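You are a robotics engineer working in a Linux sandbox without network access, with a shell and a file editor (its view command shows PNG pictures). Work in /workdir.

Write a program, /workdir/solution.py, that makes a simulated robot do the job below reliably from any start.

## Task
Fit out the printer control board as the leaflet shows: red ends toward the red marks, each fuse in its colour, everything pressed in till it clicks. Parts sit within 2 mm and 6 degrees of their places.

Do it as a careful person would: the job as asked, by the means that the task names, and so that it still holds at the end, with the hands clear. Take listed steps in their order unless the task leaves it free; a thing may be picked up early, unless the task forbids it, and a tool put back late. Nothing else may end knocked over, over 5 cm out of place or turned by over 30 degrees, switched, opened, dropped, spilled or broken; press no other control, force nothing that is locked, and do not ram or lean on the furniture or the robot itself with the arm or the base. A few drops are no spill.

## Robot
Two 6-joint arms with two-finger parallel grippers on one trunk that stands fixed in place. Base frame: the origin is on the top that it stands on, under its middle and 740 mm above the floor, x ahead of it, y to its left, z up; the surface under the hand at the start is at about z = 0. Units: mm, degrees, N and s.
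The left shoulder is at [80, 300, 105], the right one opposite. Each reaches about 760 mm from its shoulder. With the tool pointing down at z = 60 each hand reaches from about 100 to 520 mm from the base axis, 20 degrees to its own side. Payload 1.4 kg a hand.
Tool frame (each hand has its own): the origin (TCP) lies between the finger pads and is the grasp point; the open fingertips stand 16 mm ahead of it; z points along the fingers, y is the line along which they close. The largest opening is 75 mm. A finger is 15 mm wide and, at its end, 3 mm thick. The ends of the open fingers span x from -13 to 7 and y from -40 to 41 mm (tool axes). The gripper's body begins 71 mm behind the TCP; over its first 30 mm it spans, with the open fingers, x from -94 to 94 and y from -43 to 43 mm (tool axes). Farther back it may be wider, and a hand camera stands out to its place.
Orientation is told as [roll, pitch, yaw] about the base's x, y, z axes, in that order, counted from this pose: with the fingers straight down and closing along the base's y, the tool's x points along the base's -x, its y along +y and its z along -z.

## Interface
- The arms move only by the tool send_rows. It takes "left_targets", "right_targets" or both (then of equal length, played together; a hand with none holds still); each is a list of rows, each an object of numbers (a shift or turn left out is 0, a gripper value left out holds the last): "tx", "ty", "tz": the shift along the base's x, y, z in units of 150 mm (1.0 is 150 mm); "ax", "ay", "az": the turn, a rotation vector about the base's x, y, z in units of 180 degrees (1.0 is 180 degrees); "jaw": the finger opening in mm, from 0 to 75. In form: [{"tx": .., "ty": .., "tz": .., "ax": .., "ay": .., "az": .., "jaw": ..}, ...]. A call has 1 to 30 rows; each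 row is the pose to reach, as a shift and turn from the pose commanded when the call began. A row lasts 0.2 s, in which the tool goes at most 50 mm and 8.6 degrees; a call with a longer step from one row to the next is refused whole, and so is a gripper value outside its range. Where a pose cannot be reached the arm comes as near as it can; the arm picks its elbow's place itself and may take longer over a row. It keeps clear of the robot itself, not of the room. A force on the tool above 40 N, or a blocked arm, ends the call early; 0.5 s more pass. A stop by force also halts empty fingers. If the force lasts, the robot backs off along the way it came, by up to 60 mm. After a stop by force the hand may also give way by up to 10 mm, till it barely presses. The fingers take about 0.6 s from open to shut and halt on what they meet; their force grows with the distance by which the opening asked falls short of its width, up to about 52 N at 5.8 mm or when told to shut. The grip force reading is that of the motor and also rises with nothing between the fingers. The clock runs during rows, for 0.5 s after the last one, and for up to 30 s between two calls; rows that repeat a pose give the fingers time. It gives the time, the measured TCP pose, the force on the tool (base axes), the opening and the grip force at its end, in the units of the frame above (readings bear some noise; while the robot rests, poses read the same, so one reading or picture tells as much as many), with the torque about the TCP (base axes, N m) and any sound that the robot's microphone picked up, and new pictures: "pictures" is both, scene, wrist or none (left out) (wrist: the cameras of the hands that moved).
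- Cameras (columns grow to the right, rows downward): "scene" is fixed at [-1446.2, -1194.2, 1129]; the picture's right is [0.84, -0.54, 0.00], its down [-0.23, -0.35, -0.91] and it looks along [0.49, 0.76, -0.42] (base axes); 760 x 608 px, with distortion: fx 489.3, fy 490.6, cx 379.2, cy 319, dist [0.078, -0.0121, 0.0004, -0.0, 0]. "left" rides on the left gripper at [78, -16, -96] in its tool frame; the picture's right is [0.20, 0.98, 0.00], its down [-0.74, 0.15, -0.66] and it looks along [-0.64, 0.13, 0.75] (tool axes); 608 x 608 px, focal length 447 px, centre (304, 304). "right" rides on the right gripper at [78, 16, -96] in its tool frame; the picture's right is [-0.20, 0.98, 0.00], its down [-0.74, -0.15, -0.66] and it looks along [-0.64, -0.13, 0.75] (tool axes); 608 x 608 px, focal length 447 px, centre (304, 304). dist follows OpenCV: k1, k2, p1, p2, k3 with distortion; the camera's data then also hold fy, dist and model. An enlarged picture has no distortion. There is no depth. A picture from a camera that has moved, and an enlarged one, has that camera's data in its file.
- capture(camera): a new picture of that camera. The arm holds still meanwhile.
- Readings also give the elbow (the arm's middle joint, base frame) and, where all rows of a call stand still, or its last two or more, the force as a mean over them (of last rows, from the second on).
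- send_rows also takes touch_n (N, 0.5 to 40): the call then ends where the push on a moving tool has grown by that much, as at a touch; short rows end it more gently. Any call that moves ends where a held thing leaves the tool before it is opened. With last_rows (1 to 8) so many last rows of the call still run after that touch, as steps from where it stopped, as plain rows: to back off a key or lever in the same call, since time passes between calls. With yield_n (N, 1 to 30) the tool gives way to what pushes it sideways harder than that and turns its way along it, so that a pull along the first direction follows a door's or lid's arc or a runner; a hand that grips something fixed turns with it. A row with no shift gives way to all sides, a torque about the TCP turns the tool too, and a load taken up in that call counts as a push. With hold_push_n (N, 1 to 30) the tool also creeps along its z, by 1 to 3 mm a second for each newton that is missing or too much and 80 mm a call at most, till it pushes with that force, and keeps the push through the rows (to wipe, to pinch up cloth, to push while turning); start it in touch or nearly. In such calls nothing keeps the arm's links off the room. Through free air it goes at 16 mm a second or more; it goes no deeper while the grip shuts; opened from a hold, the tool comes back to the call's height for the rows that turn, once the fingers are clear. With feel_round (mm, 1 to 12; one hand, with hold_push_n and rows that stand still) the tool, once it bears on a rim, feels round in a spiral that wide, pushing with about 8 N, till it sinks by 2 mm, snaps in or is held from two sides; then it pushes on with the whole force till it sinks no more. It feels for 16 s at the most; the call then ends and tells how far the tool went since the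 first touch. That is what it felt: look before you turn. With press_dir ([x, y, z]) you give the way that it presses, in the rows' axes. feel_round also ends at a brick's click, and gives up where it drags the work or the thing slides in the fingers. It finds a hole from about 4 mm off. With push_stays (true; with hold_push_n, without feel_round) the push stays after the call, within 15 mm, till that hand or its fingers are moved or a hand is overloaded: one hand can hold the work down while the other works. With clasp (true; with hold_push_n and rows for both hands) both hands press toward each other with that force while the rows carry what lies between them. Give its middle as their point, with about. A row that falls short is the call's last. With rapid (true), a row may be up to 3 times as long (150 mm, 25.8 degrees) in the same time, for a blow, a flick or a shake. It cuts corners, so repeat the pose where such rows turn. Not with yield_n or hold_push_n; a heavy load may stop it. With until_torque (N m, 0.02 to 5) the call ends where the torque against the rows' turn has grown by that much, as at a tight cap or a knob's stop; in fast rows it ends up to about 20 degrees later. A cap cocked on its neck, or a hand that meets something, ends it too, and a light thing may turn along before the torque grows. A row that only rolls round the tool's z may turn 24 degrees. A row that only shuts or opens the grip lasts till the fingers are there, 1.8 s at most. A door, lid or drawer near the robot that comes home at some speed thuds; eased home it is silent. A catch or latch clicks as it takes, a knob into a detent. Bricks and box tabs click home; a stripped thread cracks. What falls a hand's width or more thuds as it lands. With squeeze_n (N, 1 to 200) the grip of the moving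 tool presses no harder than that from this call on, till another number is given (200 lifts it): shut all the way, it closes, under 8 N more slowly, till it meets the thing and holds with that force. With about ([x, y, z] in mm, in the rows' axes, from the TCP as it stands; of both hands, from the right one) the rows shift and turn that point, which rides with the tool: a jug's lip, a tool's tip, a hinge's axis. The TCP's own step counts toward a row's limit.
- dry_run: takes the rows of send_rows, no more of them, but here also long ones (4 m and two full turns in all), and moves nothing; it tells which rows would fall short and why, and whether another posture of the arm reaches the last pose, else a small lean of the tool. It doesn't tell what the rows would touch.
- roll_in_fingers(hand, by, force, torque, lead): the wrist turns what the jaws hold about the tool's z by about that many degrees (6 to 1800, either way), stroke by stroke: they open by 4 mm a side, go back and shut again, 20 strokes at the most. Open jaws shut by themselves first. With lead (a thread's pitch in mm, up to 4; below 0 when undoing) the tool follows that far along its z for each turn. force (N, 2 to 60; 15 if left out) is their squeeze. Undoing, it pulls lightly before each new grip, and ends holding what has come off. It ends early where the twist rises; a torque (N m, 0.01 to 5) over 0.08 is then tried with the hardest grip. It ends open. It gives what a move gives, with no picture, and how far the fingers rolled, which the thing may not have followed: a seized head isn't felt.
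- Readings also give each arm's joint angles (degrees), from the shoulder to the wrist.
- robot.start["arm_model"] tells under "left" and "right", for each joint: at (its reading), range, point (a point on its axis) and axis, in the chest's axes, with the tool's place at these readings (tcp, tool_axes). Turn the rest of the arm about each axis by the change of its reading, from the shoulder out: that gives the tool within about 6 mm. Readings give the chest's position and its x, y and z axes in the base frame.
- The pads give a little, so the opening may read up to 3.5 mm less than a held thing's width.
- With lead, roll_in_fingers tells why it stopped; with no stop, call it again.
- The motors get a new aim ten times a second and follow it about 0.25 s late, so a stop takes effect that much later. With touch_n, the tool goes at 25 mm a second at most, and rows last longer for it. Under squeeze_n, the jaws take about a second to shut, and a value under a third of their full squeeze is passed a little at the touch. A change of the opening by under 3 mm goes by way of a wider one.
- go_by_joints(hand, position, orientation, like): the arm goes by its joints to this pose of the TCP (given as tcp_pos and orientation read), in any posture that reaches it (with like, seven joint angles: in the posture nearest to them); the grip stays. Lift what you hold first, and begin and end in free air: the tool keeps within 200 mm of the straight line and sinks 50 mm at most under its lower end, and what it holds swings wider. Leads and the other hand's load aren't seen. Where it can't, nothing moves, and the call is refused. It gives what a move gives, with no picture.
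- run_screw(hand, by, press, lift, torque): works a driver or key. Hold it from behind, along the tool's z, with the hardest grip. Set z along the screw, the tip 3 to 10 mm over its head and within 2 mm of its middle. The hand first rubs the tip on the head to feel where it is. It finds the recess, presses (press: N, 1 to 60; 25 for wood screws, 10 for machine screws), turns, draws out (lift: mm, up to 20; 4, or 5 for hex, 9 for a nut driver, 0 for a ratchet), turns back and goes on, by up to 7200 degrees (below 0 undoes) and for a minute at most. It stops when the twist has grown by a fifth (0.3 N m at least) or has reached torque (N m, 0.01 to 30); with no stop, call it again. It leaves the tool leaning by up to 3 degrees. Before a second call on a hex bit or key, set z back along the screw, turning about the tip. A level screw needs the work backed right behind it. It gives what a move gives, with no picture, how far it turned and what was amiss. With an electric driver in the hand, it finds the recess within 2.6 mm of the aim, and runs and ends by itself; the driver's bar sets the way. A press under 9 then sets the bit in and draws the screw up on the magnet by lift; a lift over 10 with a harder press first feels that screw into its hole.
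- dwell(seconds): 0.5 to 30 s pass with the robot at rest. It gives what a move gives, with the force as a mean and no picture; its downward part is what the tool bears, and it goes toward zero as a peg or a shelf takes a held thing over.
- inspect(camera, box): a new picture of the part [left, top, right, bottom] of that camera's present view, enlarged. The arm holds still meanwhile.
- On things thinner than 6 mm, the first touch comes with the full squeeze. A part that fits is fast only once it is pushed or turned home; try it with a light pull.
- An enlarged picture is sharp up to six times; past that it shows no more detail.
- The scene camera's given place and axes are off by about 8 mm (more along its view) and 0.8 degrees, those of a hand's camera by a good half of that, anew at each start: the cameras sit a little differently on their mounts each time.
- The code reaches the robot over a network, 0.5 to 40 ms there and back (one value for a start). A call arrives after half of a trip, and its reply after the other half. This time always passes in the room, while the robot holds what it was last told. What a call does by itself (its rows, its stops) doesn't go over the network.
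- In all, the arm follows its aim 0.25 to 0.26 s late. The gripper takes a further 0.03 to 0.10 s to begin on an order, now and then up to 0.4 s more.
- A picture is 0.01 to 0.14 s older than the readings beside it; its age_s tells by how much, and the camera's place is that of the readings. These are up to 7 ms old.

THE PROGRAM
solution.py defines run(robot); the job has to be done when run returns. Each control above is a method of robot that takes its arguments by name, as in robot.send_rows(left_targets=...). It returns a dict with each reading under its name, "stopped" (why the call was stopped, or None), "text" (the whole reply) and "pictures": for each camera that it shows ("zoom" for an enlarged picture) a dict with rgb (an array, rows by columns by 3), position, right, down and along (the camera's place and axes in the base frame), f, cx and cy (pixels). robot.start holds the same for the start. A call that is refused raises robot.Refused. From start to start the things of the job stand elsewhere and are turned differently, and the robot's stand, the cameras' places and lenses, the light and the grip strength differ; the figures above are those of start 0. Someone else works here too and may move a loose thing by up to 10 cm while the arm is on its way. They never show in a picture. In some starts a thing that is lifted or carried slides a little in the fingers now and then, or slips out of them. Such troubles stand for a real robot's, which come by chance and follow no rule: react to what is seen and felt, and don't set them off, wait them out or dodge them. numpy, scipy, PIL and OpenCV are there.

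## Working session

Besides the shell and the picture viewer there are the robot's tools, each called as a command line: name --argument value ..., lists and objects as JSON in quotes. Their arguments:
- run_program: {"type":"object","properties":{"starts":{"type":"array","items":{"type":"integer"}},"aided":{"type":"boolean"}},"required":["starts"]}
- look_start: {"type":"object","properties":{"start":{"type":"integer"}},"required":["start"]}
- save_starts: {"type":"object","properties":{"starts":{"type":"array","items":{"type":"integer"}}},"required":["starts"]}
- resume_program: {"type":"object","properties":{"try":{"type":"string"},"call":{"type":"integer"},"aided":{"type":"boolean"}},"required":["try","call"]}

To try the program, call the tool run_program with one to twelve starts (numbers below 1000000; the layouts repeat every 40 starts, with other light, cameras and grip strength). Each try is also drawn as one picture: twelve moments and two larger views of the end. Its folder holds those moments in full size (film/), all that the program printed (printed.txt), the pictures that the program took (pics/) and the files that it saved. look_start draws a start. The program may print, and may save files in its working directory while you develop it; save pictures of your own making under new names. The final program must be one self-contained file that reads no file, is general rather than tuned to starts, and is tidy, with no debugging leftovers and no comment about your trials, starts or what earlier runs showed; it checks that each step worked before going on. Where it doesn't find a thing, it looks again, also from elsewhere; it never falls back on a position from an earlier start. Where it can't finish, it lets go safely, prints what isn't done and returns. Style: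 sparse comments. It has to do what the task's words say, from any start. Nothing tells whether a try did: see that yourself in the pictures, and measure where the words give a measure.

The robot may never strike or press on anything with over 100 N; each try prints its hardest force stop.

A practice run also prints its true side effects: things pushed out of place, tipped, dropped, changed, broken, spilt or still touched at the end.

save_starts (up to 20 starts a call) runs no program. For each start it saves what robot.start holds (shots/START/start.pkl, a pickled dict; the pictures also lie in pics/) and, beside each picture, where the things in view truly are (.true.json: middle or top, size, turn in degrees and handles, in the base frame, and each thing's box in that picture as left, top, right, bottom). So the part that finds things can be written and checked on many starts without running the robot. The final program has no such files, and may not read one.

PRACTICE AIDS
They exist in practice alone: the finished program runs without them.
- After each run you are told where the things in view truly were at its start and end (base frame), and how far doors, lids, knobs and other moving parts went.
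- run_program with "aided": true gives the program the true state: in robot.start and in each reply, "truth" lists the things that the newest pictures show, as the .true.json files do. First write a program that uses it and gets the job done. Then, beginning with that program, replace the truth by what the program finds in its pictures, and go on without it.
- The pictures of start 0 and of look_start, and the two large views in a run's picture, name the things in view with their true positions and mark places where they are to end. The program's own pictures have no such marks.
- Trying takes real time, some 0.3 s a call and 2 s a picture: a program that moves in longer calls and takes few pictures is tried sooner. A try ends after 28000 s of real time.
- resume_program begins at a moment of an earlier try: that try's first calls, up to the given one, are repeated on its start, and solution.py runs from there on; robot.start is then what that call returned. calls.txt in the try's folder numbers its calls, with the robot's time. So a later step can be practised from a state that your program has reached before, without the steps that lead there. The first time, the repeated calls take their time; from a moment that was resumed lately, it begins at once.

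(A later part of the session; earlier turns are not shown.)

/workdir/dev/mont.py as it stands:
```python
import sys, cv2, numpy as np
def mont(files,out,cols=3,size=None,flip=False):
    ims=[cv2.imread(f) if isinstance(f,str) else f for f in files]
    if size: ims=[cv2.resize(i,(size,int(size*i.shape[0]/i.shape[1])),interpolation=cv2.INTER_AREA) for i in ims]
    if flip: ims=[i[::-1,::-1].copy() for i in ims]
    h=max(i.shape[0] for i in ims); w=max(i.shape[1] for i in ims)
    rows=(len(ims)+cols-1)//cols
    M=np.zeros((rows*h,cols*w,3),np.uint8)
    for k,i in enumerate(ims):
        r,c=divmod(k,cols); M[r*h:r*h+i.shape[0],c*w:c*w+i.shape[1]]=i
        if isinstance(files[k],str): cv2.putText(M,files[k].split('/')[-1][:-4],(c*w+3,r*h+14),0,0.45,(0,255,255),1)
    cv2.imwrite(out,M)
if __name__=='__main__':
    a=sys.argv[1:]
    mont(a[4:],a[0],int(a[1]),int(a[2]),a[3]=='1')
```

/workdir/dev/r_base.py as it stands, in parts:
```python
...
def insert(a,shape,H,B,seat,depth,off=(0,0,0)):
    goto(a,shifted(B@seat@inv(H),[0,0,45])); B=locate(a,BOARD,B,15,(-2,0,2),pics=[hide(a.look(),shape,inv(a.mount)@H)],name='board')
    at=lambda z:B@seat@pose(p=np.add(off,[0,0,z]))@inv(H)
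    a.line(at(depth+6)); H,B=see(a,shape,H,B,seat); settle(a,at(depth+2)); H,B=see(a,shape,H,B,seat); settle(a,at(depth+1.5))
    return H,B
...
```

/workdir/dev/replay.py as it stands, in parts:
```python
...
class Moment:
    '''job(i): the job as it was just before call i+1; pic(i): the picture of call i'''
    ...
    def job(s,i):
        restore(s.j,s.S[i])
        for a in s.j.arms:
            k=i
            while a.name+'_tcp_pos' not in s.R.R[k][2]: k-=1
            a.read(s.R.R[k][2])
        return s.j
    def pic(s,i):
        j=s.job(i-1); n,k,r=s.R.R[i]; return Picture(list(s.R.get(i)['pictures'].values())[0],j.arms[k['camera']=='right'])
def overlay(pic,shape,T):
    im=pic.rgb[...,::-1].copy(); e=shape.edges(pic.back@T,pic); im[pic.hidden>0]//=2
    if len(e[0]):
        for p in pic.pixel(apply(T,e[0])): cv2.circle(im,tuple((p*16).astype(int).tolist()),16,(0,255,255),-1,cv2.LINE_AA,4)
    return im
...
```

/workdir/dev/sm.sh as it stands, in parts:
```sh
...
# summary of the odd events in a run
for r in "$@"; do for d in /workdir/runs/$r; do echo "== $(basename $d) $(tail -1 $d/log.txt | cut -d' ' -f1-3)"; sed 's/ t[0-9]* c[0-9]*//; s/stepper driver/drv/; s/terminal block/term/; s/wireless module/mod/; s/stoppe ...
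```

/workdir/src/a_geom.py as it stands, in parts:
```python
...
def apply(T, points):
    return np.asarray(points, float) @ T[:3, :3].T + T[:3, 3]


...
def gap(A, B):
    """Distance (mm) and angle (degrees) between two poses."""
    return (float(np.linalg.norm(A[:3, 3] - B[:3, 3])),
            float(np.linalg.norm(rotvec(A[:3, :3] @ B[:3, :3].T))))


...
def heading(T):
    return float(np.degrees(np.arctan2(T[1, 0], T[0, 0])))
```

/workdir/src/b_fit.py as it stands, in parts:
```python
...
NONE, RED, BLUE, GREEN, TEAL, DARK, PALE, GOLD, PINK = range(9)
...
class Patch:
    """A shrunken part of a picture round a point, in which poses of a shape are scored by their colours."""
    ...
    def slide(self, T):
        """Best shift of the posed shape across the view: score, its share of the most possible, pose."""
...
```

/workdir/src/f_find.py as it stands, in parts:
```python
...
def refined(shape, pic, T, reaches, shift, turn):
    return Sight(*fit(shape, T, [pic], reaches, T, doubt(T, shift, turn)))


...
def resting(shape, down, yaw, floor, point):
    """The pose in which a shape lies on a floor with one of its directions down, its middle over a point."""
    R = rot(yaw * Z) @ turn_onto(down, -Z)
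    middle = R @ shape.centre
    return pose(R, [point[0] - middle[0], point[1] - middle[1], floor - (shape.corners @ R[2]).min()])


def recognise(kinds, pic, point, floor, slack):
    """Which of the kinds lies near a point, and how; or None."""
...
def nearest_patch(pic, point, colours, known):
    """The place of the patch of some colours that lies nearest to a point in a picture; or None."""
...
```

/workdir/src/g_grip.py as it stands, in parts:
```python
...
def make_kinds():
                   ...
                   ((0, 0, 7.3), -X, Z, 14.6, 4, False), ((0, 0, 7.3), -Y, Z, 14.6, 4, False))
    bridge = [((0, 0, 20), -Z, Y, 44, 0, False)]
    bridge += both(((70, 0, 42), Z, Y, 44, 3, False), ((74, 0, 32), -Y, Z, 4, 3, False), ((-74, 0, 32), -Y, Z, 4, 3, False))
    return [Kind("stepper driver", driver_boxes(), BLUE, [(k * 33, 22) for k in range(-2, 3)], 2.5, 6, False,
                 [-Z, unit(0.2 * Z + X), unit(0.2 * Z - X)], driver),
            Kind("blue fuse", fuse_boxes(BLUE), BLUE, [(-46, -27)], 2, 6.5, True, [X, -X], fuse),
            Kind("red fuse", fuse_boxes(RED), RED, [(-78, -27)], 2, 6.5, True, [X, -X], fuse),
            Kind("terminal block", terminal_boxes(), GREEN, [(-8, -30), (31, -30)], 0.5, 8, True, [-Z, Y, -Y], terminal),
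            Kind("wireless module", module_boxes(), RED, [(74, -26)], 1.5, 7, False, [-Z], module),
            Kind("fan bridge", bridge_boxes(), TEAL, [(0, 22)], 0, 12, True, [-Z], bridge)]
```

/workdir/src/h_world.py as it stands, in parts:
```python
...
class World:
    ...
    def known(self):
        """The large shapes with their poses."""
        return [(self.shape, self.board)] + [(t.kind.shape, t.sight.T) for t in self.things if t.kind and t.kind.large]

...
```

```bash
cd /workdir && cat dev/replay.py; cat dev/dbg.py; cat src/c_parts.py; sed -n 1,60p src/b_fit.py
```

```text
from lib import *
class Diverged(BaseException): pass
class Replay:
    replay=True
    def __init__(s,d,stop=10**9):
        s.d=d; s.R=[]; s.stop=stop
        with open(d+'/replies.pkl','rb') as f:
            try:
                while True: s.R.append(pickle.load(f))
            except EOFError: pass
        F=sorted(glob.glob(d+'/pics/*.png'),key=lambda f:int(f.split('/')[-1].split('_')[0]))[3:]
        s.files=dict(zip([i for i,(n,k,r) in enumerate(s.R) if i and r['pictures']],F))
        s.i=0; s.start=s.get(0)
    def get(s,i):
        r=copy.deepcopy(s.R[i][2])
        for c,p in r['pictures'].items():
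            p['rgb']=cv2.imread(s.files[i] if i else f'{s.d}/pics/000_{c}.png')[...,::-1].copy()
        return r
    def __getattr__(s,name):
        def call(**k):
            s.i+=1
            if s.i>=len(s.R) or s.i>s.stop or s.R[s.i][0]!=name: raise Diverged(s.i)
            return s.get(s.i)
        return call
class Moment:
    '''job(i): the job as it was just before call i+1; pic(i): the picture of call i'''
    def __init__(s,name):
        s.d=glob.glob('/workdir/runs/'+name)[0]; s.R=Replay(s.d); s.S={}
        with open(s.d+'/states.pkl','rb') as f:
            try:
                while True: i,st=pickle.load(f); s.S[i]=st
            except (EOFError,pickle.UnpicklingError): pass
        s.j=Job(s.R)
    def job(s,i):
        restore(s.j,s.S[i])
        for a in s.j.arms:
            k=i
            while a.name+'_tcp_pos' not in s.R.R[k][2]: k-=1
            a.read(s.R.R[k][2])
        return s.j
    def pic(s,i):
        j=s.job(i-1); n,k,r=s.R.R[i]; return Picture(list(s.R.get(i)['pictures'].values())[0],j.arms[k['camera']=='right'])
def overlay(pic,shape,T):
    im=pic.rgb[...,::-1].copy(); e=shape.edges(pic.back@T,pic); im[pic.hidden>0]//=2
    if len(e[0]):
        for p in pic.pixel(apply(T,e[0])): cv2.circle(im,tuple((p*16).astype(int).tolist()),16,(0,255,255),-1,cv2.LINE_AA,4)
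    return im
if __name__=='__main__':
    d=glob.glob('/workdir/runs/'+sys.argv[1]+'*')[0]; o='/tmp/rp'+sys.argv[1]; os.makedirs(o,exist_ok=True); os.chdir(o)
    try: run(Replay(d,int(sys.argv[2]) if sys.argv[2:] else 10**9))
    except Diverged as e: print('diverged',e)


import pickle, time, os
np.set_printoptions(precision=1, suppress=True, linewidth=250)
CALLS = [0, 0.0]
LOGF = []
def fmt(x):
    if isinstance(x, (float, np.floating)): return '%.2f' % x
    if isinstance(x, (list, tuple)): return '(' + ' '.join(map(fmt, x)) + ')'
    return ' '.join(str(x).split())[:400]
def log(*a, show=None):
    if not LOGF: LOGF.append(open('log.txt', 'w'))
    print(CALLS[0], 't%.0f' % CALLS[1], 'c%.0f' % time.process_time(), *map(fmt, a), file=LOGF[0], flush=True)
    if show:
        pic, shape, T = show
        im = pic.rgb[..., ::-1].copy(); e = shape.edges(pic.back @ T, pic)
        if len(e[0]):
            for p in pic.pixel(apply(T, e[0])):
                cv2.circle(im, tuple((p * 16).astype(int).tolist()), 16, (0, 255, 255), -1, cv2.LINE_AA, 4)
        cv2.imwrite('o%04d_%s.jpg' % (CALLS[0], a[0]), im)
JOB = []
def snapshot(job):
    w, n = job.world, job.kinds.index
    return dict(arms=[(a.seat, a.errors, a.balance, a.held and (n(a.held.kind), a.held.grip, a.held.T)) for a in job.arms], middles=[a.middles for a in job.arms], board=w.board, leaflet=w.leaflet, trays=w.trays,
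                things=[(t.point, t.colours, t.kind and n(t.kind), t.sight and tuple(t.sight), t.trays) for t in w.things], seated=[(n(k), T) for k, T in w.seated])
def restore(job, s):
    w = job.world
    for a, (seat, errors, balance, held) in zip(job.arms, s['arms']):
        a.seat, a.balance = seat, balance; a.adjust(errors); a.held = held and Held(job.kinds[held[0]], *held[1:])
    for a, m in zip(job.arms, s.get('middles', [[0.0], [0.0]])): a.middles = list(m)
    w.board, w.leaflet, w.trays, w.things = s['board'], s['leaflet'], s['trays'], []
    for p, c, k, sight, *more in s['things']:
        t = Thing(p, c); w.things.append(t); t.trays = more[0] if more else []
        if k is not None: t.seen(job.kinds[k], Sight(*sight))
    w.set_seated([(job.kinds[k], T) for k, T in s['seated']])
class Recorder:
    def __init__(s, robot):
        s.robot, s.start, s.Refused = robot, robot.start, getattr(robot, 'Refused', KeyboardInterrupt)
        s.f = None if type(robot).__name__ == 'Replay' else open('replies.pkl', 'wb')
        s.g = open('states.pkl', 'wb')
        s.keep('start', {}, robot.start)
    def keep(s, name, k, r):
        if s.f:
            r = dict(r); r['pictures'] = {c: {a: b for a, b in p.items() if a != 'rgb'} for c, p in (r.get('pictures') or {}).items()}
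            pickle.dump((name, k, r), s.f); s.f.flush()
    def __getattr__(s, name):
        def call(**k):
            if JOB: pickle.dump((CALLS[0], snapshot(JOB[0])), s.g); s.g.flush()
            r = getattr(s.robot, name)(**k); CALLS[0] += 1; CALLS[1] = r.get('clock', CALLS[1]); s.keep(name, k, r)
            h = [l for l in r.get('text', '').split('\n') if l.startswith('heard')] + re.findall(r'row \d+: .*degrees', r.get('text', ''))
            if h or (r.get('stopped') and 'as much as was asked' not in r['stopped']): log('  !', h, (r.get('stopped') or '')[:160])
            return r
        return call
def go_on(job):
    job.finish(); return True
def crashed(e):
    import traceback
    if not isinstance(e, Setback): traceback.print_exc(); print('SETBACK CRASH', traceback.format_exc(), file=LOGF[0], flush=True)


# ---------------------------------------------------------------- the board and its parts
# A part's origin lies under the middle of its pins, its red end toward +y. The board's lies on the table.

PCB = 39.6
LEAN = np.radians(63)  # of the leaflet
SIDES = (-1, 1)


def pins(x, z0=0.0, height=6.0):
    return [box(GOLD, (0.6, 0.6, height), z0, s * x, (k - 3.5) * 2.54) for s in SIDES for k in range(8)]


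def driver_boxes():
    return ([box(PALE, (15.3, 17.0, 1.6), 8.4, y=-1.65), box(RED, (15.5, 3.5, 1.8), 8.3, y=8.6, bevel=0.1),
             box(RED, (9.0, 3.6, 5.4), 10.0, y=8.6, bevel=0.4), box(BLUE, (10.3, 14.0, 3.2), 10.0, y=-1.0, bevel=0.1)]
            + [box(BLUE, (0.95, 14.0, 8.8), 13.2, k * 2.34, -1.0, 0.15) for k in range(-2, 3)]
            + [box(DARK, (2.4, 20.2, 2.4), 6.0, s * 6.35) for s in SIDES] + pins(6.35))


def fuse_boxes(colour):
    return ([box(colour, (5.0, 19.1, 2.0), 17.0, bevel=0.4), box(colour, (3.9, 18.9, 10.5), 6.5, bevel=0.5)]
            + [box(PALE, (0.8, 5.15, 6.5), 0.0, y=s * 4.65) for s in SIDES])


def terminal_boxes():
    return ([box(GREEN, (20.3, 13.0, 15.0), 8.0, bevel=0.6), box(GREEN, (19.7, 7.6, 8.0), 0.0, bevel=0.3)]
            + [box(DARK, (3.2, 0.1, 4.0), 12.0, (k - 1.5) * 5.08, s * 6.52) for k in range(4) for s in SIDES]
            + [box(PALE, (3.1, 3.1, 0.1), 23.0, (k - 1.5) * 5.08) for k in range(4)])


def module_boxes():
    return ([box(DARK, (22.4, 23.4, 1.6), 8.4, y=-1.7), box(RED, (22.6, 3.5, 1.8), 8.3, y=11.75),
             box(PALE, (13.2, 18.0, 4.6), 10.0, y=-2.0, bevel=0.5)]
            + [box(DARK, (2.5, 20.3, 2.4), 6.0, s * 9.0) for s in SIDES] + pins(9.0))


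def bridge_boxes():
    return ([box(TEAL, (206, 44, 4), 30, bevel=0.2)]
            + [box(TEAL, (14, 44, 30), 0, s * 96, bevel=0.2) for s in SIDES]
            + [box(DARK, (40, 40, 10), 34, s * 40, bevel=1.5) for s in SIDES])


def board_boxes():
    boxes = [box(GREEN, (210, 104, 1.6), PCB - 1.6), box(DARK, (14, 14, 1.6), PCB, 11, -7),
             box(RED, (8.1, 22.1, 8.5), PCB, -78, -27, 0.2), box(BLUE, (8.1, 22.1, 8.5), PCB, -46, -27, 0.2)]
    for x, y, half, mark, ahead in [(k * 33, 22, 6.35, 18, 16.5) for k in range(-2, 3)] + [(74, -26, 9, 22, 18.6)]:
        boxes += [box(DARK, (5.2, 23.2, 8.5), PCB, x + s * half, y, 0.1) for s in SIDES]
        boxes += [box(RED, (mark, 5.6, 0.1), PCB, x, y + ahead)]
    boxes += [box(GREEN, (24.5, 12.5, 8.5), PCB, x, -30, 0.2) for x in (-8, 31)]
    boxes += [box(GOLD, (6, 6, 13), PCB, s * 96, 22, 2.9) for s in SIDES]
    return boxes + [box(NONE, (6, 6, 7), PCB, (k - 1.5) * 33, 45) for k in range(4)]


# ---------------------------------------------------------------- fitting box models to pictures

NONE, RED, BLUE, GREEN, TEAL, DARK, PALE, GOLD, PINK = range(9)
SIGNS = np.array(list(itertools.product((-1.0, 1.0), repeat=3)))


def box(colour, size, z0, x=0.0, y=0.0, bevel=0.0):
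    return (x, y, z0 + size[2] / 2, size[0] / 2, size[1] / 2, size[2] / 2, colour, bevel)


class Shape:
    """A rigid thing made of coloured boxes, with sample points along its edges."""

    def __init__(self, boxes, step):
        self.boxes = b = np.array(boxes, float)
        self.mid, self.half, self.colour = b[:, :3], b[:, 3:6], b[:, 6].astype(int)
        self.corners = self.mid[:, None] + self.half[:, None] * SIGNS
        self.low, self.high = self.corners.min((0, 1)), self.corners.max((0, 1))
        self.centre = (self.low + self.high) / 2
        self.radius = float(np.linalg.norm(self.corners - self.centre, axis=2).max())
        rows = []
        for k, (mid, half) in enumerate(zip(self.mid, self.half)):
            for a in range(3):
                n = max(int(2 * half[a] / step - 0.3), 0)
                e, e1, e2 = np.roll(np.eye(3), -a, 0)
                for s1, s2, i in itertools.product((-1, 1), (-1, 1), range(n)):
                    p = mid + half * (s1 * e1 + s2 * e2 + e * (2 * (i + 1) / (n + 1) - 1))
                    rows.append([*p, *e, *(s1 * e1), *(s2 * e2), k, b[k, 7]])
        rows = np.array(rows)
        self.point, self.along, self.n1, self.n2 = (rows[:, i:i + 3] for i in (0, 3, 6, 9))
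        self.owner, self.bevel = rows[:, 12].astype(int), rows[:, 13]

    def cast(self, eye, points):
        """First box, face and distance on the rays from eye through points."""
        d = unit(points - eye).astype(np.float32).T
        d[d == 0] = 1e-9
        mid = (self.mid - eye).astype(np.float32).T[:, None] / d[..., None]
        half = self.half.astype(np.float32).T[:, None] / np.abs(d)[..., None]
        near = mid - half
        t = near.max(0)
        t[(t > (mid + half).min(0)) | (t < 0)] = np.inf
        first, n = t.argmin(1), np.arange(len(points))
        return np.where(np.isfinite(t[n, first]), first, -1), near[:, n, first].argmax(0), t[n, first]

    def edges(self, T, pic):
        """The edge samples in view when T poses the shape in the camera: place, axes and both colours."""
        eye = inv(T)[:3, 3]
        v = eye - self.point
        f1, f2 = (v * self.n1).sum(1) > 0, (v * self.n2).sum(1) > 0
        i = np.flatnonzero((f1 | f2) & pic.sees(pic.project(apply(T, self.point))))
        v, outline, diagonal = v[i], (f1 ^ f2)[i], self.n1[i] + self.n2[i]
        out = unit(np.cross(self.along[i], v))
        out *= np.sign((out * diagonal).sum(1) + 1e-9)[:, None]
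        dist = np.linalg.norm(v, axis=1)
        b_in, f_in, t_in = self.cast(eye, self.point[i] - 0.12 * out)
        b_out, f_out, t_out = self.cast(eye, self.point[i] + 0.12 * out)
        c_in, c_out = self.colour[b_in], np.where(b_out < 0, NONE, self.colour[b_out])
        ok = (b_in == self.owner[i]) & (np.abs(t_in - dist) < 1.0) & (t_out > dist - 1.0)
```

```bash
cd /workdir && awk '$1>=440 && $1<=565' runs/043_start199/log.txt | sed 's/wireless module/mod/; s/stopped in row/row/' | cut -c1-170
```

```text
441 t613 c94 follow terminal block [-0.9 -0.5 -0.1 0.2 0.1 -0. ] 0.93 0.67 0.93
445 t616 c94 follow terminal block [-0.2 0.3 -0.3 0.1 0.1 0.1] 0.90 0.60 0.90
445 t616 c94 down [-0.1 0.5 -0.2] None
446 t617 c94 grasp terminal block 11.90 13.10 [ 0.2 0.4 0.7 -0.2 0.1 0.1]
449 t619 c94 hold terminal block 11.90 [-0.1 -0. -0. 0.7 0.5 -0.7] 0.89
449 t619 c94 STEP seat right 0.12 [ 31. -30. 40.1]
451 t623 c94 hold terminal block 11.90 [-0.1 0. 0.1 -0.1 0. -0.1] 0.88
452 t623 c94 board [-1.3 1.2 2.3 -0.7 0.3 0.4] 0.87
455 t625 c95 hold terminal block 11.90 [ 0. -0. -0.1 0.2 -0. 0.2] 0.81
455 t625 c95 board [-0.7 -2.2 -0.4 -0.1 0.1 0.1] 0.90
459 t629 c95 aim [-2.1 -0.7 -1.9 0.2 -0.5 -0.2]
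460 t630 c95 pushed  [-0. 0.2 6. ] [4.1 8. 2.1]
461 t632 c95 ! (heard: snap) row 5 (right hand): it sank and bears again, or is held from two sides; the commanded pose is now the measured one
461 t632 c95 felt click [ 0.4 -0.9 -1.1] [3. 5.5 6.7]
462 t634 c95 home [ 0.2 -1.1 -2.1] [ 2.3 3.6 13. ]
464 t636 c95 let go 18.00 [2.9 5.1 1.6]
467 t638 c95 board [ 1.2 2. 0.6 0.2 -0.1 -0.2] 0.90
467 t638 c95 confirm [-0.1 -0. -0.1 -0.5 -0.1 0.1] 0.73
467 t638 c95 PICK mod [532.7 -93.1 8.8] right 24 13.20 2.59 [ 0.2 0.2 -1. ]
469 t641 c96 follow mod [-0.9 5.6 -2.2 -0.6 0.5 0.1] 0.54 0.66 0.54
469 t641 c97 SETBACK the hand met something on its way down (None None)
471 t646 c98 board [ 2.5 2.5 1.9 0.1 -0.1 -0.5] 0.90
476 t659 c99 candidates (([535. -89.] {1}))
478 t661 c101 recognise [546.2 -79.4 10. ] (mod 0.47)
481 t673 c101 recognise [539.6 -84.8 9.8] (mod 0.73)
483 t675 c103 recognise [540.2 -84. 8.9] (mod 0.67)
483 t675 c103 identified [532.7 -93.5 8.9] (mod [ 0. -0.2 1. ] -37.38 0.73)
483 t675 c104 PICK mod [532.7 -93.5 8.9] right 32 13.20 1.74 [ 0.4 0.5 -0.8]
485 t680 c104 follow mod [ 0.1 4.3 -4.1 -0.4 0.7 -0.1] 0.61 0.55 0.61
487 t686 c106 follow mod [-2.8 0.8 0.2 -0.4 0. 0.1] 0.32 0.23 0.32
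487 t686 c106 SETBACK the mod is no longer as it was (None None)
491 t692 c107 board [-0.1 -0.1 1.9 0.1 -0.1 -0. ] 0.90
496 t704 c107 candidates (([533. -89.] {1}))
498 t706 c109 recognise [546.4 -79.5 10. ] None
501 t718 c109 recognise [539.2 -85. 10. ] (mod 0.75)
501 t718 c109 identified [532.5 -93.6 8.8] (mod [ 0. -0.2 1. ] -37.43 0.75)
501 t718 c111 DRAG mod [532.5 -93.6 8.8] right [ 0.5 0.5 -0.7] 34.03 [-22.6 8.2 0. ]
503 t723 c111 follow mod [-0.1 5.1 -4. -0.1 0.9 -1.7] 0.50 0.52 0.50
505 t729 c113 follow mod [-2.1 1.3 -2.5 0.9 -0.4 -0.4] 0.58 -0.02 0.58
505 t729 c113 SETBACK the mod is no longer as it was (None None)
509 t735 c114 board [-0.3 -0.7 2.1 0.2 -0.1 0.2] 0.89
514 t748 c115 candidates (([534. -88.] {1}))
516 t749 c115 recognise [546.3 -80.2 10. ] (mod 0.74)
519 t760 c116 recognise [540.6 -83.9 7.4] (mod 0.74)
521 t762 c117 recognise [540.2 -83.9 8.9] (mod 0.69)
521 t762 c117 identified [532.8 -93.8 8.9] (mod [ 0. -0.2 1. ] -37.36 0.74)
521 t762 c118 PICK mod [532.8 -93.8 8.9] right 46 22.60 2.38 [ 0.3 0.3 -0.9]
523 t768 c118 follow mod [-0.1 4. -3.9 -0.5 0.7 0.1] 0.52 0.60 0.52
525 t772 c119 follow mod [-0.3 -0. -0.6 -0.2 -0.2 -0. ] 0.22 0.06 0.22
525 t772 c119 SETBACK the mod is no longer as it was (None None)
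529 t777 c120 board [-0.1 0.3 1.6 0. -0.1 -0.1] 0.90
534 t790 c120 candidates (([534. -91.] {1}))
536 t792 c122 recognise [546.3 -79.9 10. ] (mod 0.57)
539 t804 c122 recognise [539.9 -84.5 9. ] (mod 0.74)
541 t806 c124 recognise [540.5 -84.5 8.9] (mod 0.68)
541 t806 c124 identified [532.7 -93.6 8.9] (mod [ 0. -0.2 1. ] -37.55 0.74)
541 t806 c125 PICK mod [532.7 -93.6 8.9] right 24 13.20 5.40 [ 0.2 0.2 -1. ]
543 t811 c125 follow mod [ 1.7 6.1 -0.7 -0.6 0.7 0. ] 0.54 0.62 0.54
543 t811 c126 SETBACK the hand met something on its way down (None None)
545 t816 c126 board [-0. -0.4 1.9 0. -0.1 -0.1] 0.90
550 t828 c127 candidates (([538. -90.] {1}))
552 t830 c127 recognise [546.3 -80.1 10. ] (mod 0.74)
555 t840 c128 recognise [540.4 -83.5 7.4] (mod 0.74)
557 t843 c130 recognise [539.8 -83.3 8.8] (mod 0.58)
557 t843 c130 identified [532.7 -93.4 8.8] (mod [ 0. -0.2 1. ] -37.39 0.74)
557 t843 c135 DRAG mod [532.7 -93.4 8.8] right [ 0.5 0.5 -0.7] 34.05 [-22.6 8.2 0. ]
559 t853 c136 follow mod [ 0.1 3.5 -3.9 -0.2 0.8 -1.4] 0.46 0.51 0.46
561 t859 c138 follow mod [-3.2 -0.2 0.1 -0.8 -0.2 0. ] 0.32 -0.16 0.32
561 t859 c138 SETBACK the mod is no longer as it was (None None)
565 t865 c139 board [-0.4 0. 2.1 0.1 -0. 0.1] 0.90
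```

```bash
cd /workdir && R=runs/043_start199; ls $R | grep -E '^o0(4[6-9]|5[0-3])' | tr '\n' ' '; cat > /tmp/v.py <<'EOF'
import sys; sys.path.insert(0,'/workdir/dev')
from replay import *
m=Moment('043_start199')
for i in (478,481,483):
    cv2.imwrite(f'/tmp/p{i}.jpg',m.pic(i).rgb[...,::-1])
EOF
OMP_NUM_THREADS=1 python /tmp/v.py; python dev/mont.py /tmp/m.jpg 3 420 0 /tmp/p478.jpg /tmp/p481.jpg /tmp/p483.jpg $R/o0469_follow.jpg $R/o0485_follow.jpg $R/o0487_follow.jpg $R/o0503_follow.jpg $R/o0523_follow.jpg $R/o0525_follow.jpg
```

```text
o0467_board.jpg o0467_confirm.jpg o0469_follow.jpg o0471_board.jpg o0485_follow.jpg o0487_follow.jpg o0491_board.jpg o0503_follow.jpg o0505_follow.jpg o0509_board.jpg o0523_follow.jpg o0525_follow.jpg o0529_board.jpg 
```

View /tmp/m.jpg

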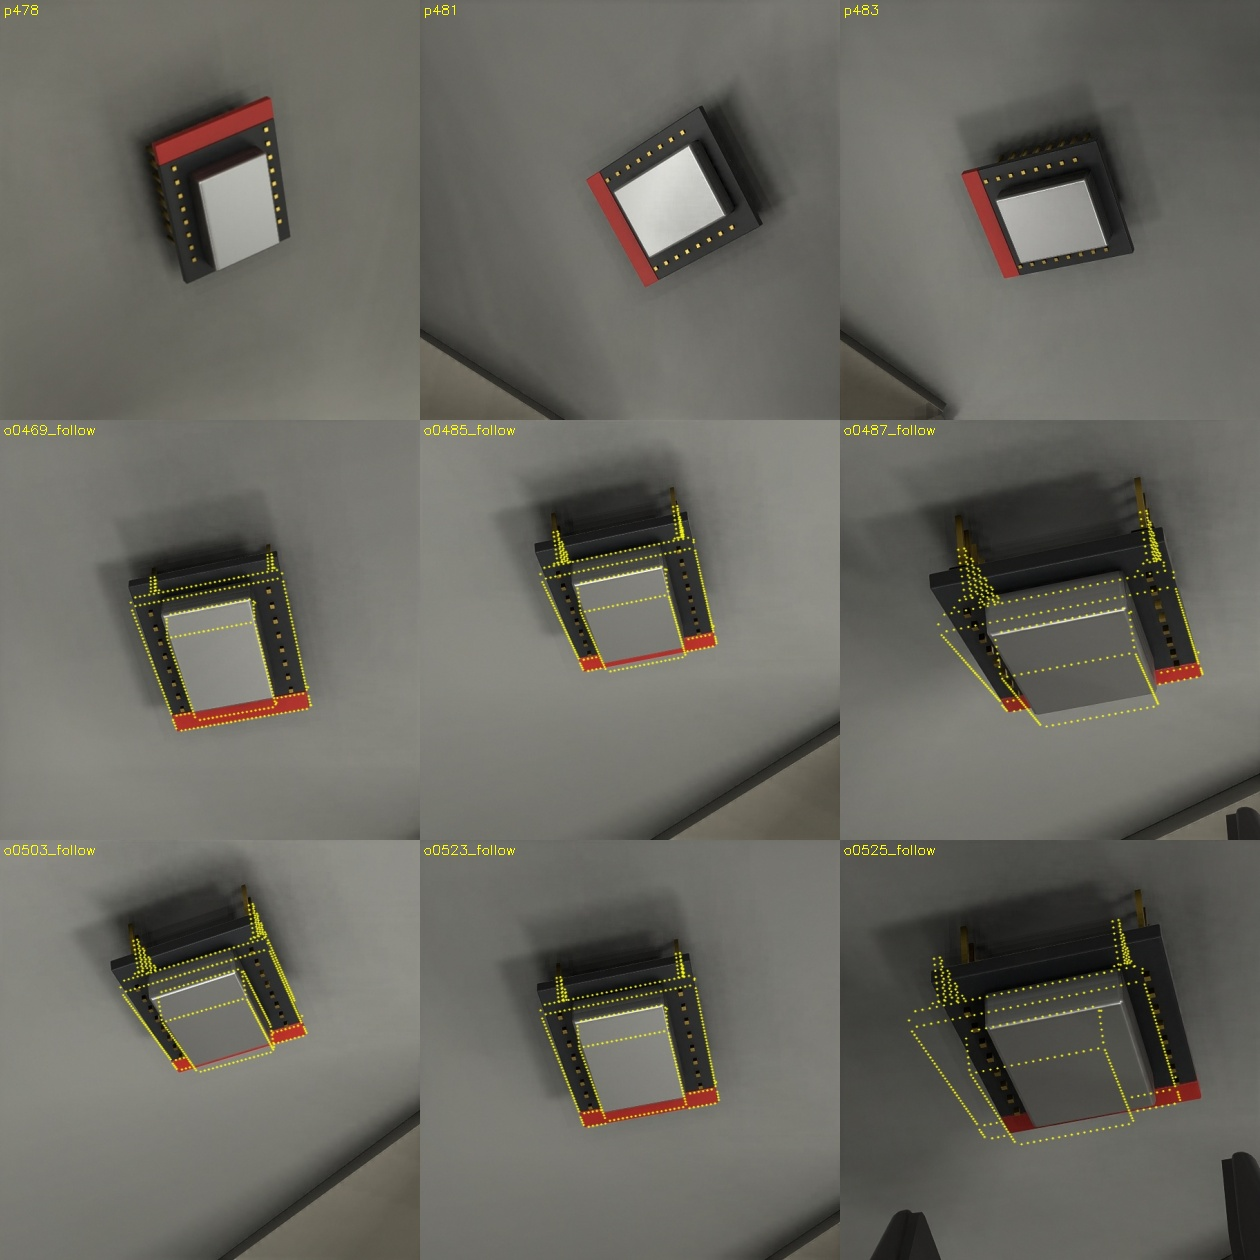

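```bash
cd /workdir && sed -n 60,235p src/b_fit.py; grep -n "reaches" src/g_grip.py
```

```text
        ok = (b_in == self.owner[i]) & (np.abs(t_in - dist) < 1.0) & (t_out > dist - 1.0)
        ok &= ~((c_in == c_out) & (f_in == f_out) & (t_out < dist + 1.0)) & (c_in != NONE)
        points = self.point[i] + self.bevel[i, None] * (np.where(outline[:, None], out, diagonal * 0.707) - diagonal)
        return [a[ok] for a in (points, self.along[i], out, c_in, c_out)]

    def draw(self, T, project, size):
        """Picture of the shape's colours when T poses it in the camera."""
        image = np.zeros((size, size), np.uint8)
        uv = np.round(project(apply(T, self.corners)) * 16).clip(-1e6, 1e6).astype(np.int32)
        d = inv(T)[:3, 3] - self.mid
        between = self.mid[:, None] - self.mid[None]
        apart = np.abs(between) > self.half[:, None] + self.half[None] - 0.15
        ahead = np.sign(between) * np.sign(d)[None] * (np.abs(d) > self.half)[None] > 0
        covers = (apart & ahead).any(2) & ~(apart & ~ahead & ahead.transpose(1, 0, 2)).any(2)
        covers &= ~covers.T
        below = covers.sum(1) - ranks(np.linalg.norm(d, axis=1))
        for _ in self.mid:
            k = int(below.argmin())
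            below -= covers[:, k]
            below[k] = np.inf
            cv2.fillConvexPoly(image, cv2.convexHull(uv[k]), int(self.colour[k]) or PINK + 1, 8, 4)
        return image


def ranks(values):
    return np.argsort(np.argsort(values)) / len(values)


def ramp(x, a, b):
    return np.clip((x - a) / (b - a), 0, 1)


def colour_maps(rgb):
    """How well each pixel fits each colour, from 0 to 255."""
    h, s, v = cv2.split(cv2.cvtColor(rgb / 255, cv2.COLOR_RGB2HSV))
    lit = ramp(v * s, 0.04, 0.10)

    def hue(mid, width, pale, rich):
        off = np.abs(h - mid)
        return ramp(np.minimum(off, 360 - off), width + 8, width) * ramp(s, pale, rich) * lit

    maps = {NONE: 0 * h, RED: hue(2, 7, 0.35, 0.50), BLUE: hue(223, 14, 0.25, 0.42), GREEN: hue(136, 24, 0.16, 0.30),
            TEAL: hue(188, 14, 0.18, 0.32), GOLD: hue(36, 14, 0.45, 0.60)}
    maps[PINK] = hue(343, 12, 0.10, 0.17) * (1 - maps[RED])
    plain = 1 - np.max(list(maps.values()), 0)
    maps[DARK], maps[PALE] = ramp(v, 0.42, 0.28) * plain, ramp(v, 0.25, 0.40) * plain
    return np.array([(255 * maps[c]).astype(np.uint8) for c in sorted(maps)])


def sample(image, uv):
    uv = uv.astype(np.float32)
    return cv2.remap(image, uv[..., 0], uv[..., 1], cv2.INTER_LINEAR, borderMode=cv2.BORDER_REPLICATE)


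def match_edges(edges, T, pic, reach, fine):
    """Search across each edge for its place in the picture: by colour, or finely by contrast too."""
    if not fine:
        edges = [a[edges[3] != edges[4]] for a in edges]
    points, along, out, c_in, c_out = edges
    if len(points) < 8:
        return None
    uv = pic.project(apply(T, points))
    along = unit(pic.project(apply(T, points + 0.1 * along)) - uv)
    normal = along[:, ::-1] * [1, -1]
    normal *= np.sign(((pic.project(apply(T, points + 0.1 * out)) - uv) * normal).sum(1))[:, None]
    n, w = 8, 3
    pitch = max(reach / n, 0.4 if fine else 0.6)
    line = uv[:, None] + (np.arange(-n - w, n + w + 1) * pitch)[:, None] * normal[:, None]
    line = line.clip(0, pic.size - 1)
    stack = pic.maps.reshape(-1, pic.size)
    p_in, p_out = (sample(stack, line + c[:, None, None] * [0, pic.size]) / 255 for c in (c_in, c_out))
    p_out = np.where((c_out == NONE)[:, None], 1 - p_in, p_out)

    def sides(a):
        c = np.cumsum(np.concatenate([a[:, :1] * 0, a], 1), 1)
        return (c[:, w:-w - 1] - c[:, :-2 * w - 1]) / w, (c[:, 2 * w + 1:] - c[:, w + 1:-w]) / w

    before, after = sides(p_in - p_out)
    curve = score = (before - after) / 2
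    if fine:
        rgb = sum(sample(pic.smooth, line + k * along[:, None]) for k in (-1.5, 0, 1.5)) / 3
        k, end = max(1, int(round(0.8 / pitch))), line.shape[1] - w
        curve = np.linalg.norm(rgb[:, w + k:end + k] - rgb[:, w - k:end - k], axis=2)
        likely = np.where((c_in == c_out)[:, None], 0.5 * np.minimum(*sides(p_in)), ramp(score, -0.05, 0.25))
        metal = (c_in == PALE) & (c_out == NONE)
        likely[metal] = np.maximum(likely[metal], 0.5)
        peak = np.zeros(curve.shape, bool)
        peak[:, 1:-1] = (curve[:, 1:-1] >= curve[:, :-2]) & (curve[:, 1:-1] > curve[:, 2:])
        score = peak * likely * curve / (curve + 25) * (curve > 6)
    rows = np.arange(len(points))
    best = (score * (1 - 0.5 * (np.arange(-n, n + 1) / n) ** 2))[:, 1:-1].argmax(1) + 1
    a, b, c = (curve[rows, best + k] for k in (-1, 0, 1))
    offset = (best - n + np.clip(0.5 * (c - a) / np.maximum(2 * b - a - c, 1e-6), -0.5, 0.5)) * pitch
    weight = score[rows, best]
    return points, normal, uv + offset[:, None] * normal, weight * (weight > (0.08 if fine else 0.2)), c_in != c_out


def offset(T, other, centre):
    """Shift of the centre and turn that lead from T to other, in T's axes."""
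    d = inv(T) @ other
    return np.r_[apply(d, centre) - centre, rotvec(d[:3, :3])]


def fit(shape, T, pics, reaches, prior, spread):
    """Refine a shape's pose in pictures; prior and spread are the pose expected and its covariance.

    Edges are sought within each of the reaches (mm), the last two times finely. Gives the pose,
    its covariance, and the share of the edges that were found."""
    found, known = 0.0, np.linalg.inv(spread)
    info = known
    for step, reach in enumerate(reaches):
        left = len(reaches) - step
        if step == 0 or left in (2, 4):
            edges = [shape.edges(pic.back @ T, pic) for pic in pics]
        matches = []
        for pic, seen in zip(pics, edges):
            local = pic.back @ T
            pixels = max(reach * pic.f / max(apply(local, shape.centre)[2], 60.0), 2.5)
            match = match_edges(seen, local, pic, pixels, left <= 2)
            if match:
                matches.append((pic, pic.back, pixels, *match))
        if not matches:
            return T, spread, 0.0
        for cut in (0.8, 0.5, 0.35, 0.3):
            info, pull, hits, total = known.copy(), known @ offset(T, prior, shape.centre), 0, 5
            for pic, back, pixels, points, normal, target, weight, strong in matches:
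                local = back @ T
                p = apply(local, points)
                r = ((target - pic.project(p)) * normal).sum(1)
                g = np.c_[normal, -(normal * p[:, :2]).sum(1) / p[:, 2]] * (pic.f / p[:, 2:]) @ local[:3, :3]
                J = np.c_[g, np.radians(np.cross(points - shape.centre, g))]
                w = weight / (1 + (r / (cut * pixels)) ** 2) ** 2 / (0.5 + (0.3 * pixels) ** 2) * 0.25
                info += J.T @ (J * w[:, None])
                pull += J.T @ (w * r)
                hits += ((weight > 0) & (np.abs(r) < 0.45 * pixels) & strong).sum()
                total += strong.sum()
            found, x = hits / total, np.linalg.solve(info, pull)
            T = T @ shifted(turned(np.eye(4), rot(x[3:]), shape.centre), x[:3])
    return T, np.linalg.inv(info), found


class Patch:
    """A shrunken part of a picture round a point, in which poses of a shape are scored by their colours."""
    GAIN = {RED: 2.0, BLUE: 1.5, GREEN: 1.0, TEAL: 1.0, DARK: 0.7, PALE: 0.15, GOLD: 0.5}

    def __init__(self, pic, shape, point, slack):
        self.pic, self.shape, self.back, self.T = pic, shape, pic.back, pic.T
        p = apply(self.back, point)
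        self.middle = pic.project(p)
        self.side = 56 if shape.radius < 50 else 130
        reach = shape.radius * (1.1 if shape.radius < 50 else 1.35)
        self.scale = self.side / (2 * reach * pic.f / max(p[2], 60))
        self.pitch = 2 * reach / self.side
        self.slack = int(np.ceil(slack / self.pitch))
        size = self.side + 2 * self.slack
        M = np.c_[np.eye(2) * self.scale, (size - 1) / 2 - self.middle * self.scale]

        def shrink(a):
            blur = 2 * int(0.5 / self.scale) + 1
            return cv2.warpAffine(cv2.blur(a, (blur, blur)), M, (size, size)).astype(np.float32) / 255

        self.seen = shrink(255 * (pic.hidden == 0).astype(np.uint8))
        self.gain = {c: (shrink(pic.maps[c]) * (self.GAIN[c] + 0.8) - 0.8) * self.seen
                     for c in set(shape.colour) & set(self.GAIN)}

    def slide(self, T):
        """Best shift of the posed shape across the view: score, its share of the most possible, pose."""
        pic, side = self.pic, self.side
        image = self.shape.draw(self.back @ T, lambda p: (pic.project(p) - self.middle) * self.scale + (side - 1) / 2,
                                side)
        masks = {c: (image == c).astype(np.float32) for c in self.gain}
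        total = sum(cv2.matchTemplate(self.gain[c], masks[c], cv2.TM_CCORR) for c in masks)
        v, u = np.unravel_index(total.argmax(), total.shape)
        most = sum(self.GAIN[c] * (self.seen[v:v + side, u:u + side] * masks[c]).sum() for c in masks)
        R = turn_onto(pic.ray(self.middle), pic.ray(self.middle + (np.array([u, v]) - self.slack) / self.scale))
        return total[v, u] * self.pitch ** 2, total[v, u] / (most + 1.0), self.T @ pose(R) @ self.back @ T
101:        self.reaches = (9, 6, 4, 3, 2, 1.2) if self.large else (2.5, 2, 1.5, 1, 0.6)
```

```bash
cd /workdir && cat > /tmp/v.py <<'EOF'
import sys; sys.path.insert(0,'/workdir/dev')
from replay import *
m=Moment('043_start199')
fs=[]
for i in (478,481,483,498):
    pic=m.pic(i); j=m.job(i-1); kind=[k for k in j.kinds if 'module' in k.name][0]
    point=nearest_patch(pic,np.array([535,-89,10.]),{RED},j.world.known())
    r=recognise([kind],pic,point,0,9)
    print(i,point, r and (r[1].found, r[1].T[2,:3], heading(r[1].T), apply(r[1].T,kind.shape.centre)))
    if r: cv2.imwrite(f'/tmp/p{i}a.jpg',overlay(pic,kind.shape,r[1].T))
    else: cv2.imwrite(f'/tmp/p{i}a.jpg',pic.rgb[...,::-1])
    best=[]
    for dx in range(-12,13,3):
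      for dy in range(-12,13,3):
        T=resting(kind.shape,-Z,-36,0,np.array([538+dx,-88+dy]))
        s=refined(kind.shape,pic,T,kind.reaches,(9,9,2.5),3)
        best.append((s.found,s))
    s=max(best,key=lambda b:b[0])[1]
    patch=Patch(pic,kind.shape,point,9)
    print('   upright',s.found,s.T[2,:3],heading(s.T),apply(s.T,kind.shape.centre), patch.slide(s.T)[:2], gap(patch.slide(s.T)[2],s.T))
    cv2.imwrite(f'/tmp/p{i}b.jpg',overlay(pic,kind.shape,s.T))
EOF
OMP_NUM_THREADS=1 python /tmp/v.py; python dev/mont.py /tmp/m.jpg 4 380 0 /tmp/p{478,481,483,498}a.jpg /tmp/p{478,481,483,498}b.jpg
```

```text
478 [546.22 -79.44  10.  ] (np.float64(0.46612466124661245), array([-0.15, -0.14,  0.98]), -41.95888262790753, array([539.18, -88.84,   9.8 ]))
   upright 0.7415384615384616 [ 0.   -0.02  1.  ] -37.33082973022611 [539.37 -88.64   8.64] (np.float32(205.08131), np.float32(0.5635116)) (0.00039878601010609173, 0.00011459029153647317)
481 [539.49 -84.87  10.  ] (np.float64(0.7328519855595668), array([ 0.02, -0.16,  0.99]), -37.37541405553653, array([532.74, -93.5 ,   8.85]))
   upright 0.851985559566787 [ 0.01 -0.07  1.  ] -37.32030773001952 [534.02 -91.77   3.35] (np.float32(221.30032), np.float32(0.71349275)) (0.72561578182922, 0.2101435632595447)
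483 [540.3  -84.75  10.  ] (np.float64(0.660056657223796), array([0.01, 0.  , 1.  ]), -36.99124585071228, array([533.  , -93.12,   7.42]))
   upright 0.6968838526912181 [ 0.01 -0.01  1.  ] -36.78961551882488 [532.5  -89.99   1.79] (np.float32(179.02533), np.float32(0.6096392)) (0.7370676515521056, 0.20456957803715142)
498 [546.4  -79.55  10.  ] None
   upright 0.7333333333333333 [ 0.   -0.02  1.  ] -37.18763083825489 [539.54 -88.65   8.85] (np.float32(216.23552), np.float32(0.5934836)) (0.00039409823761231736, 0.00011459029154043354)
```

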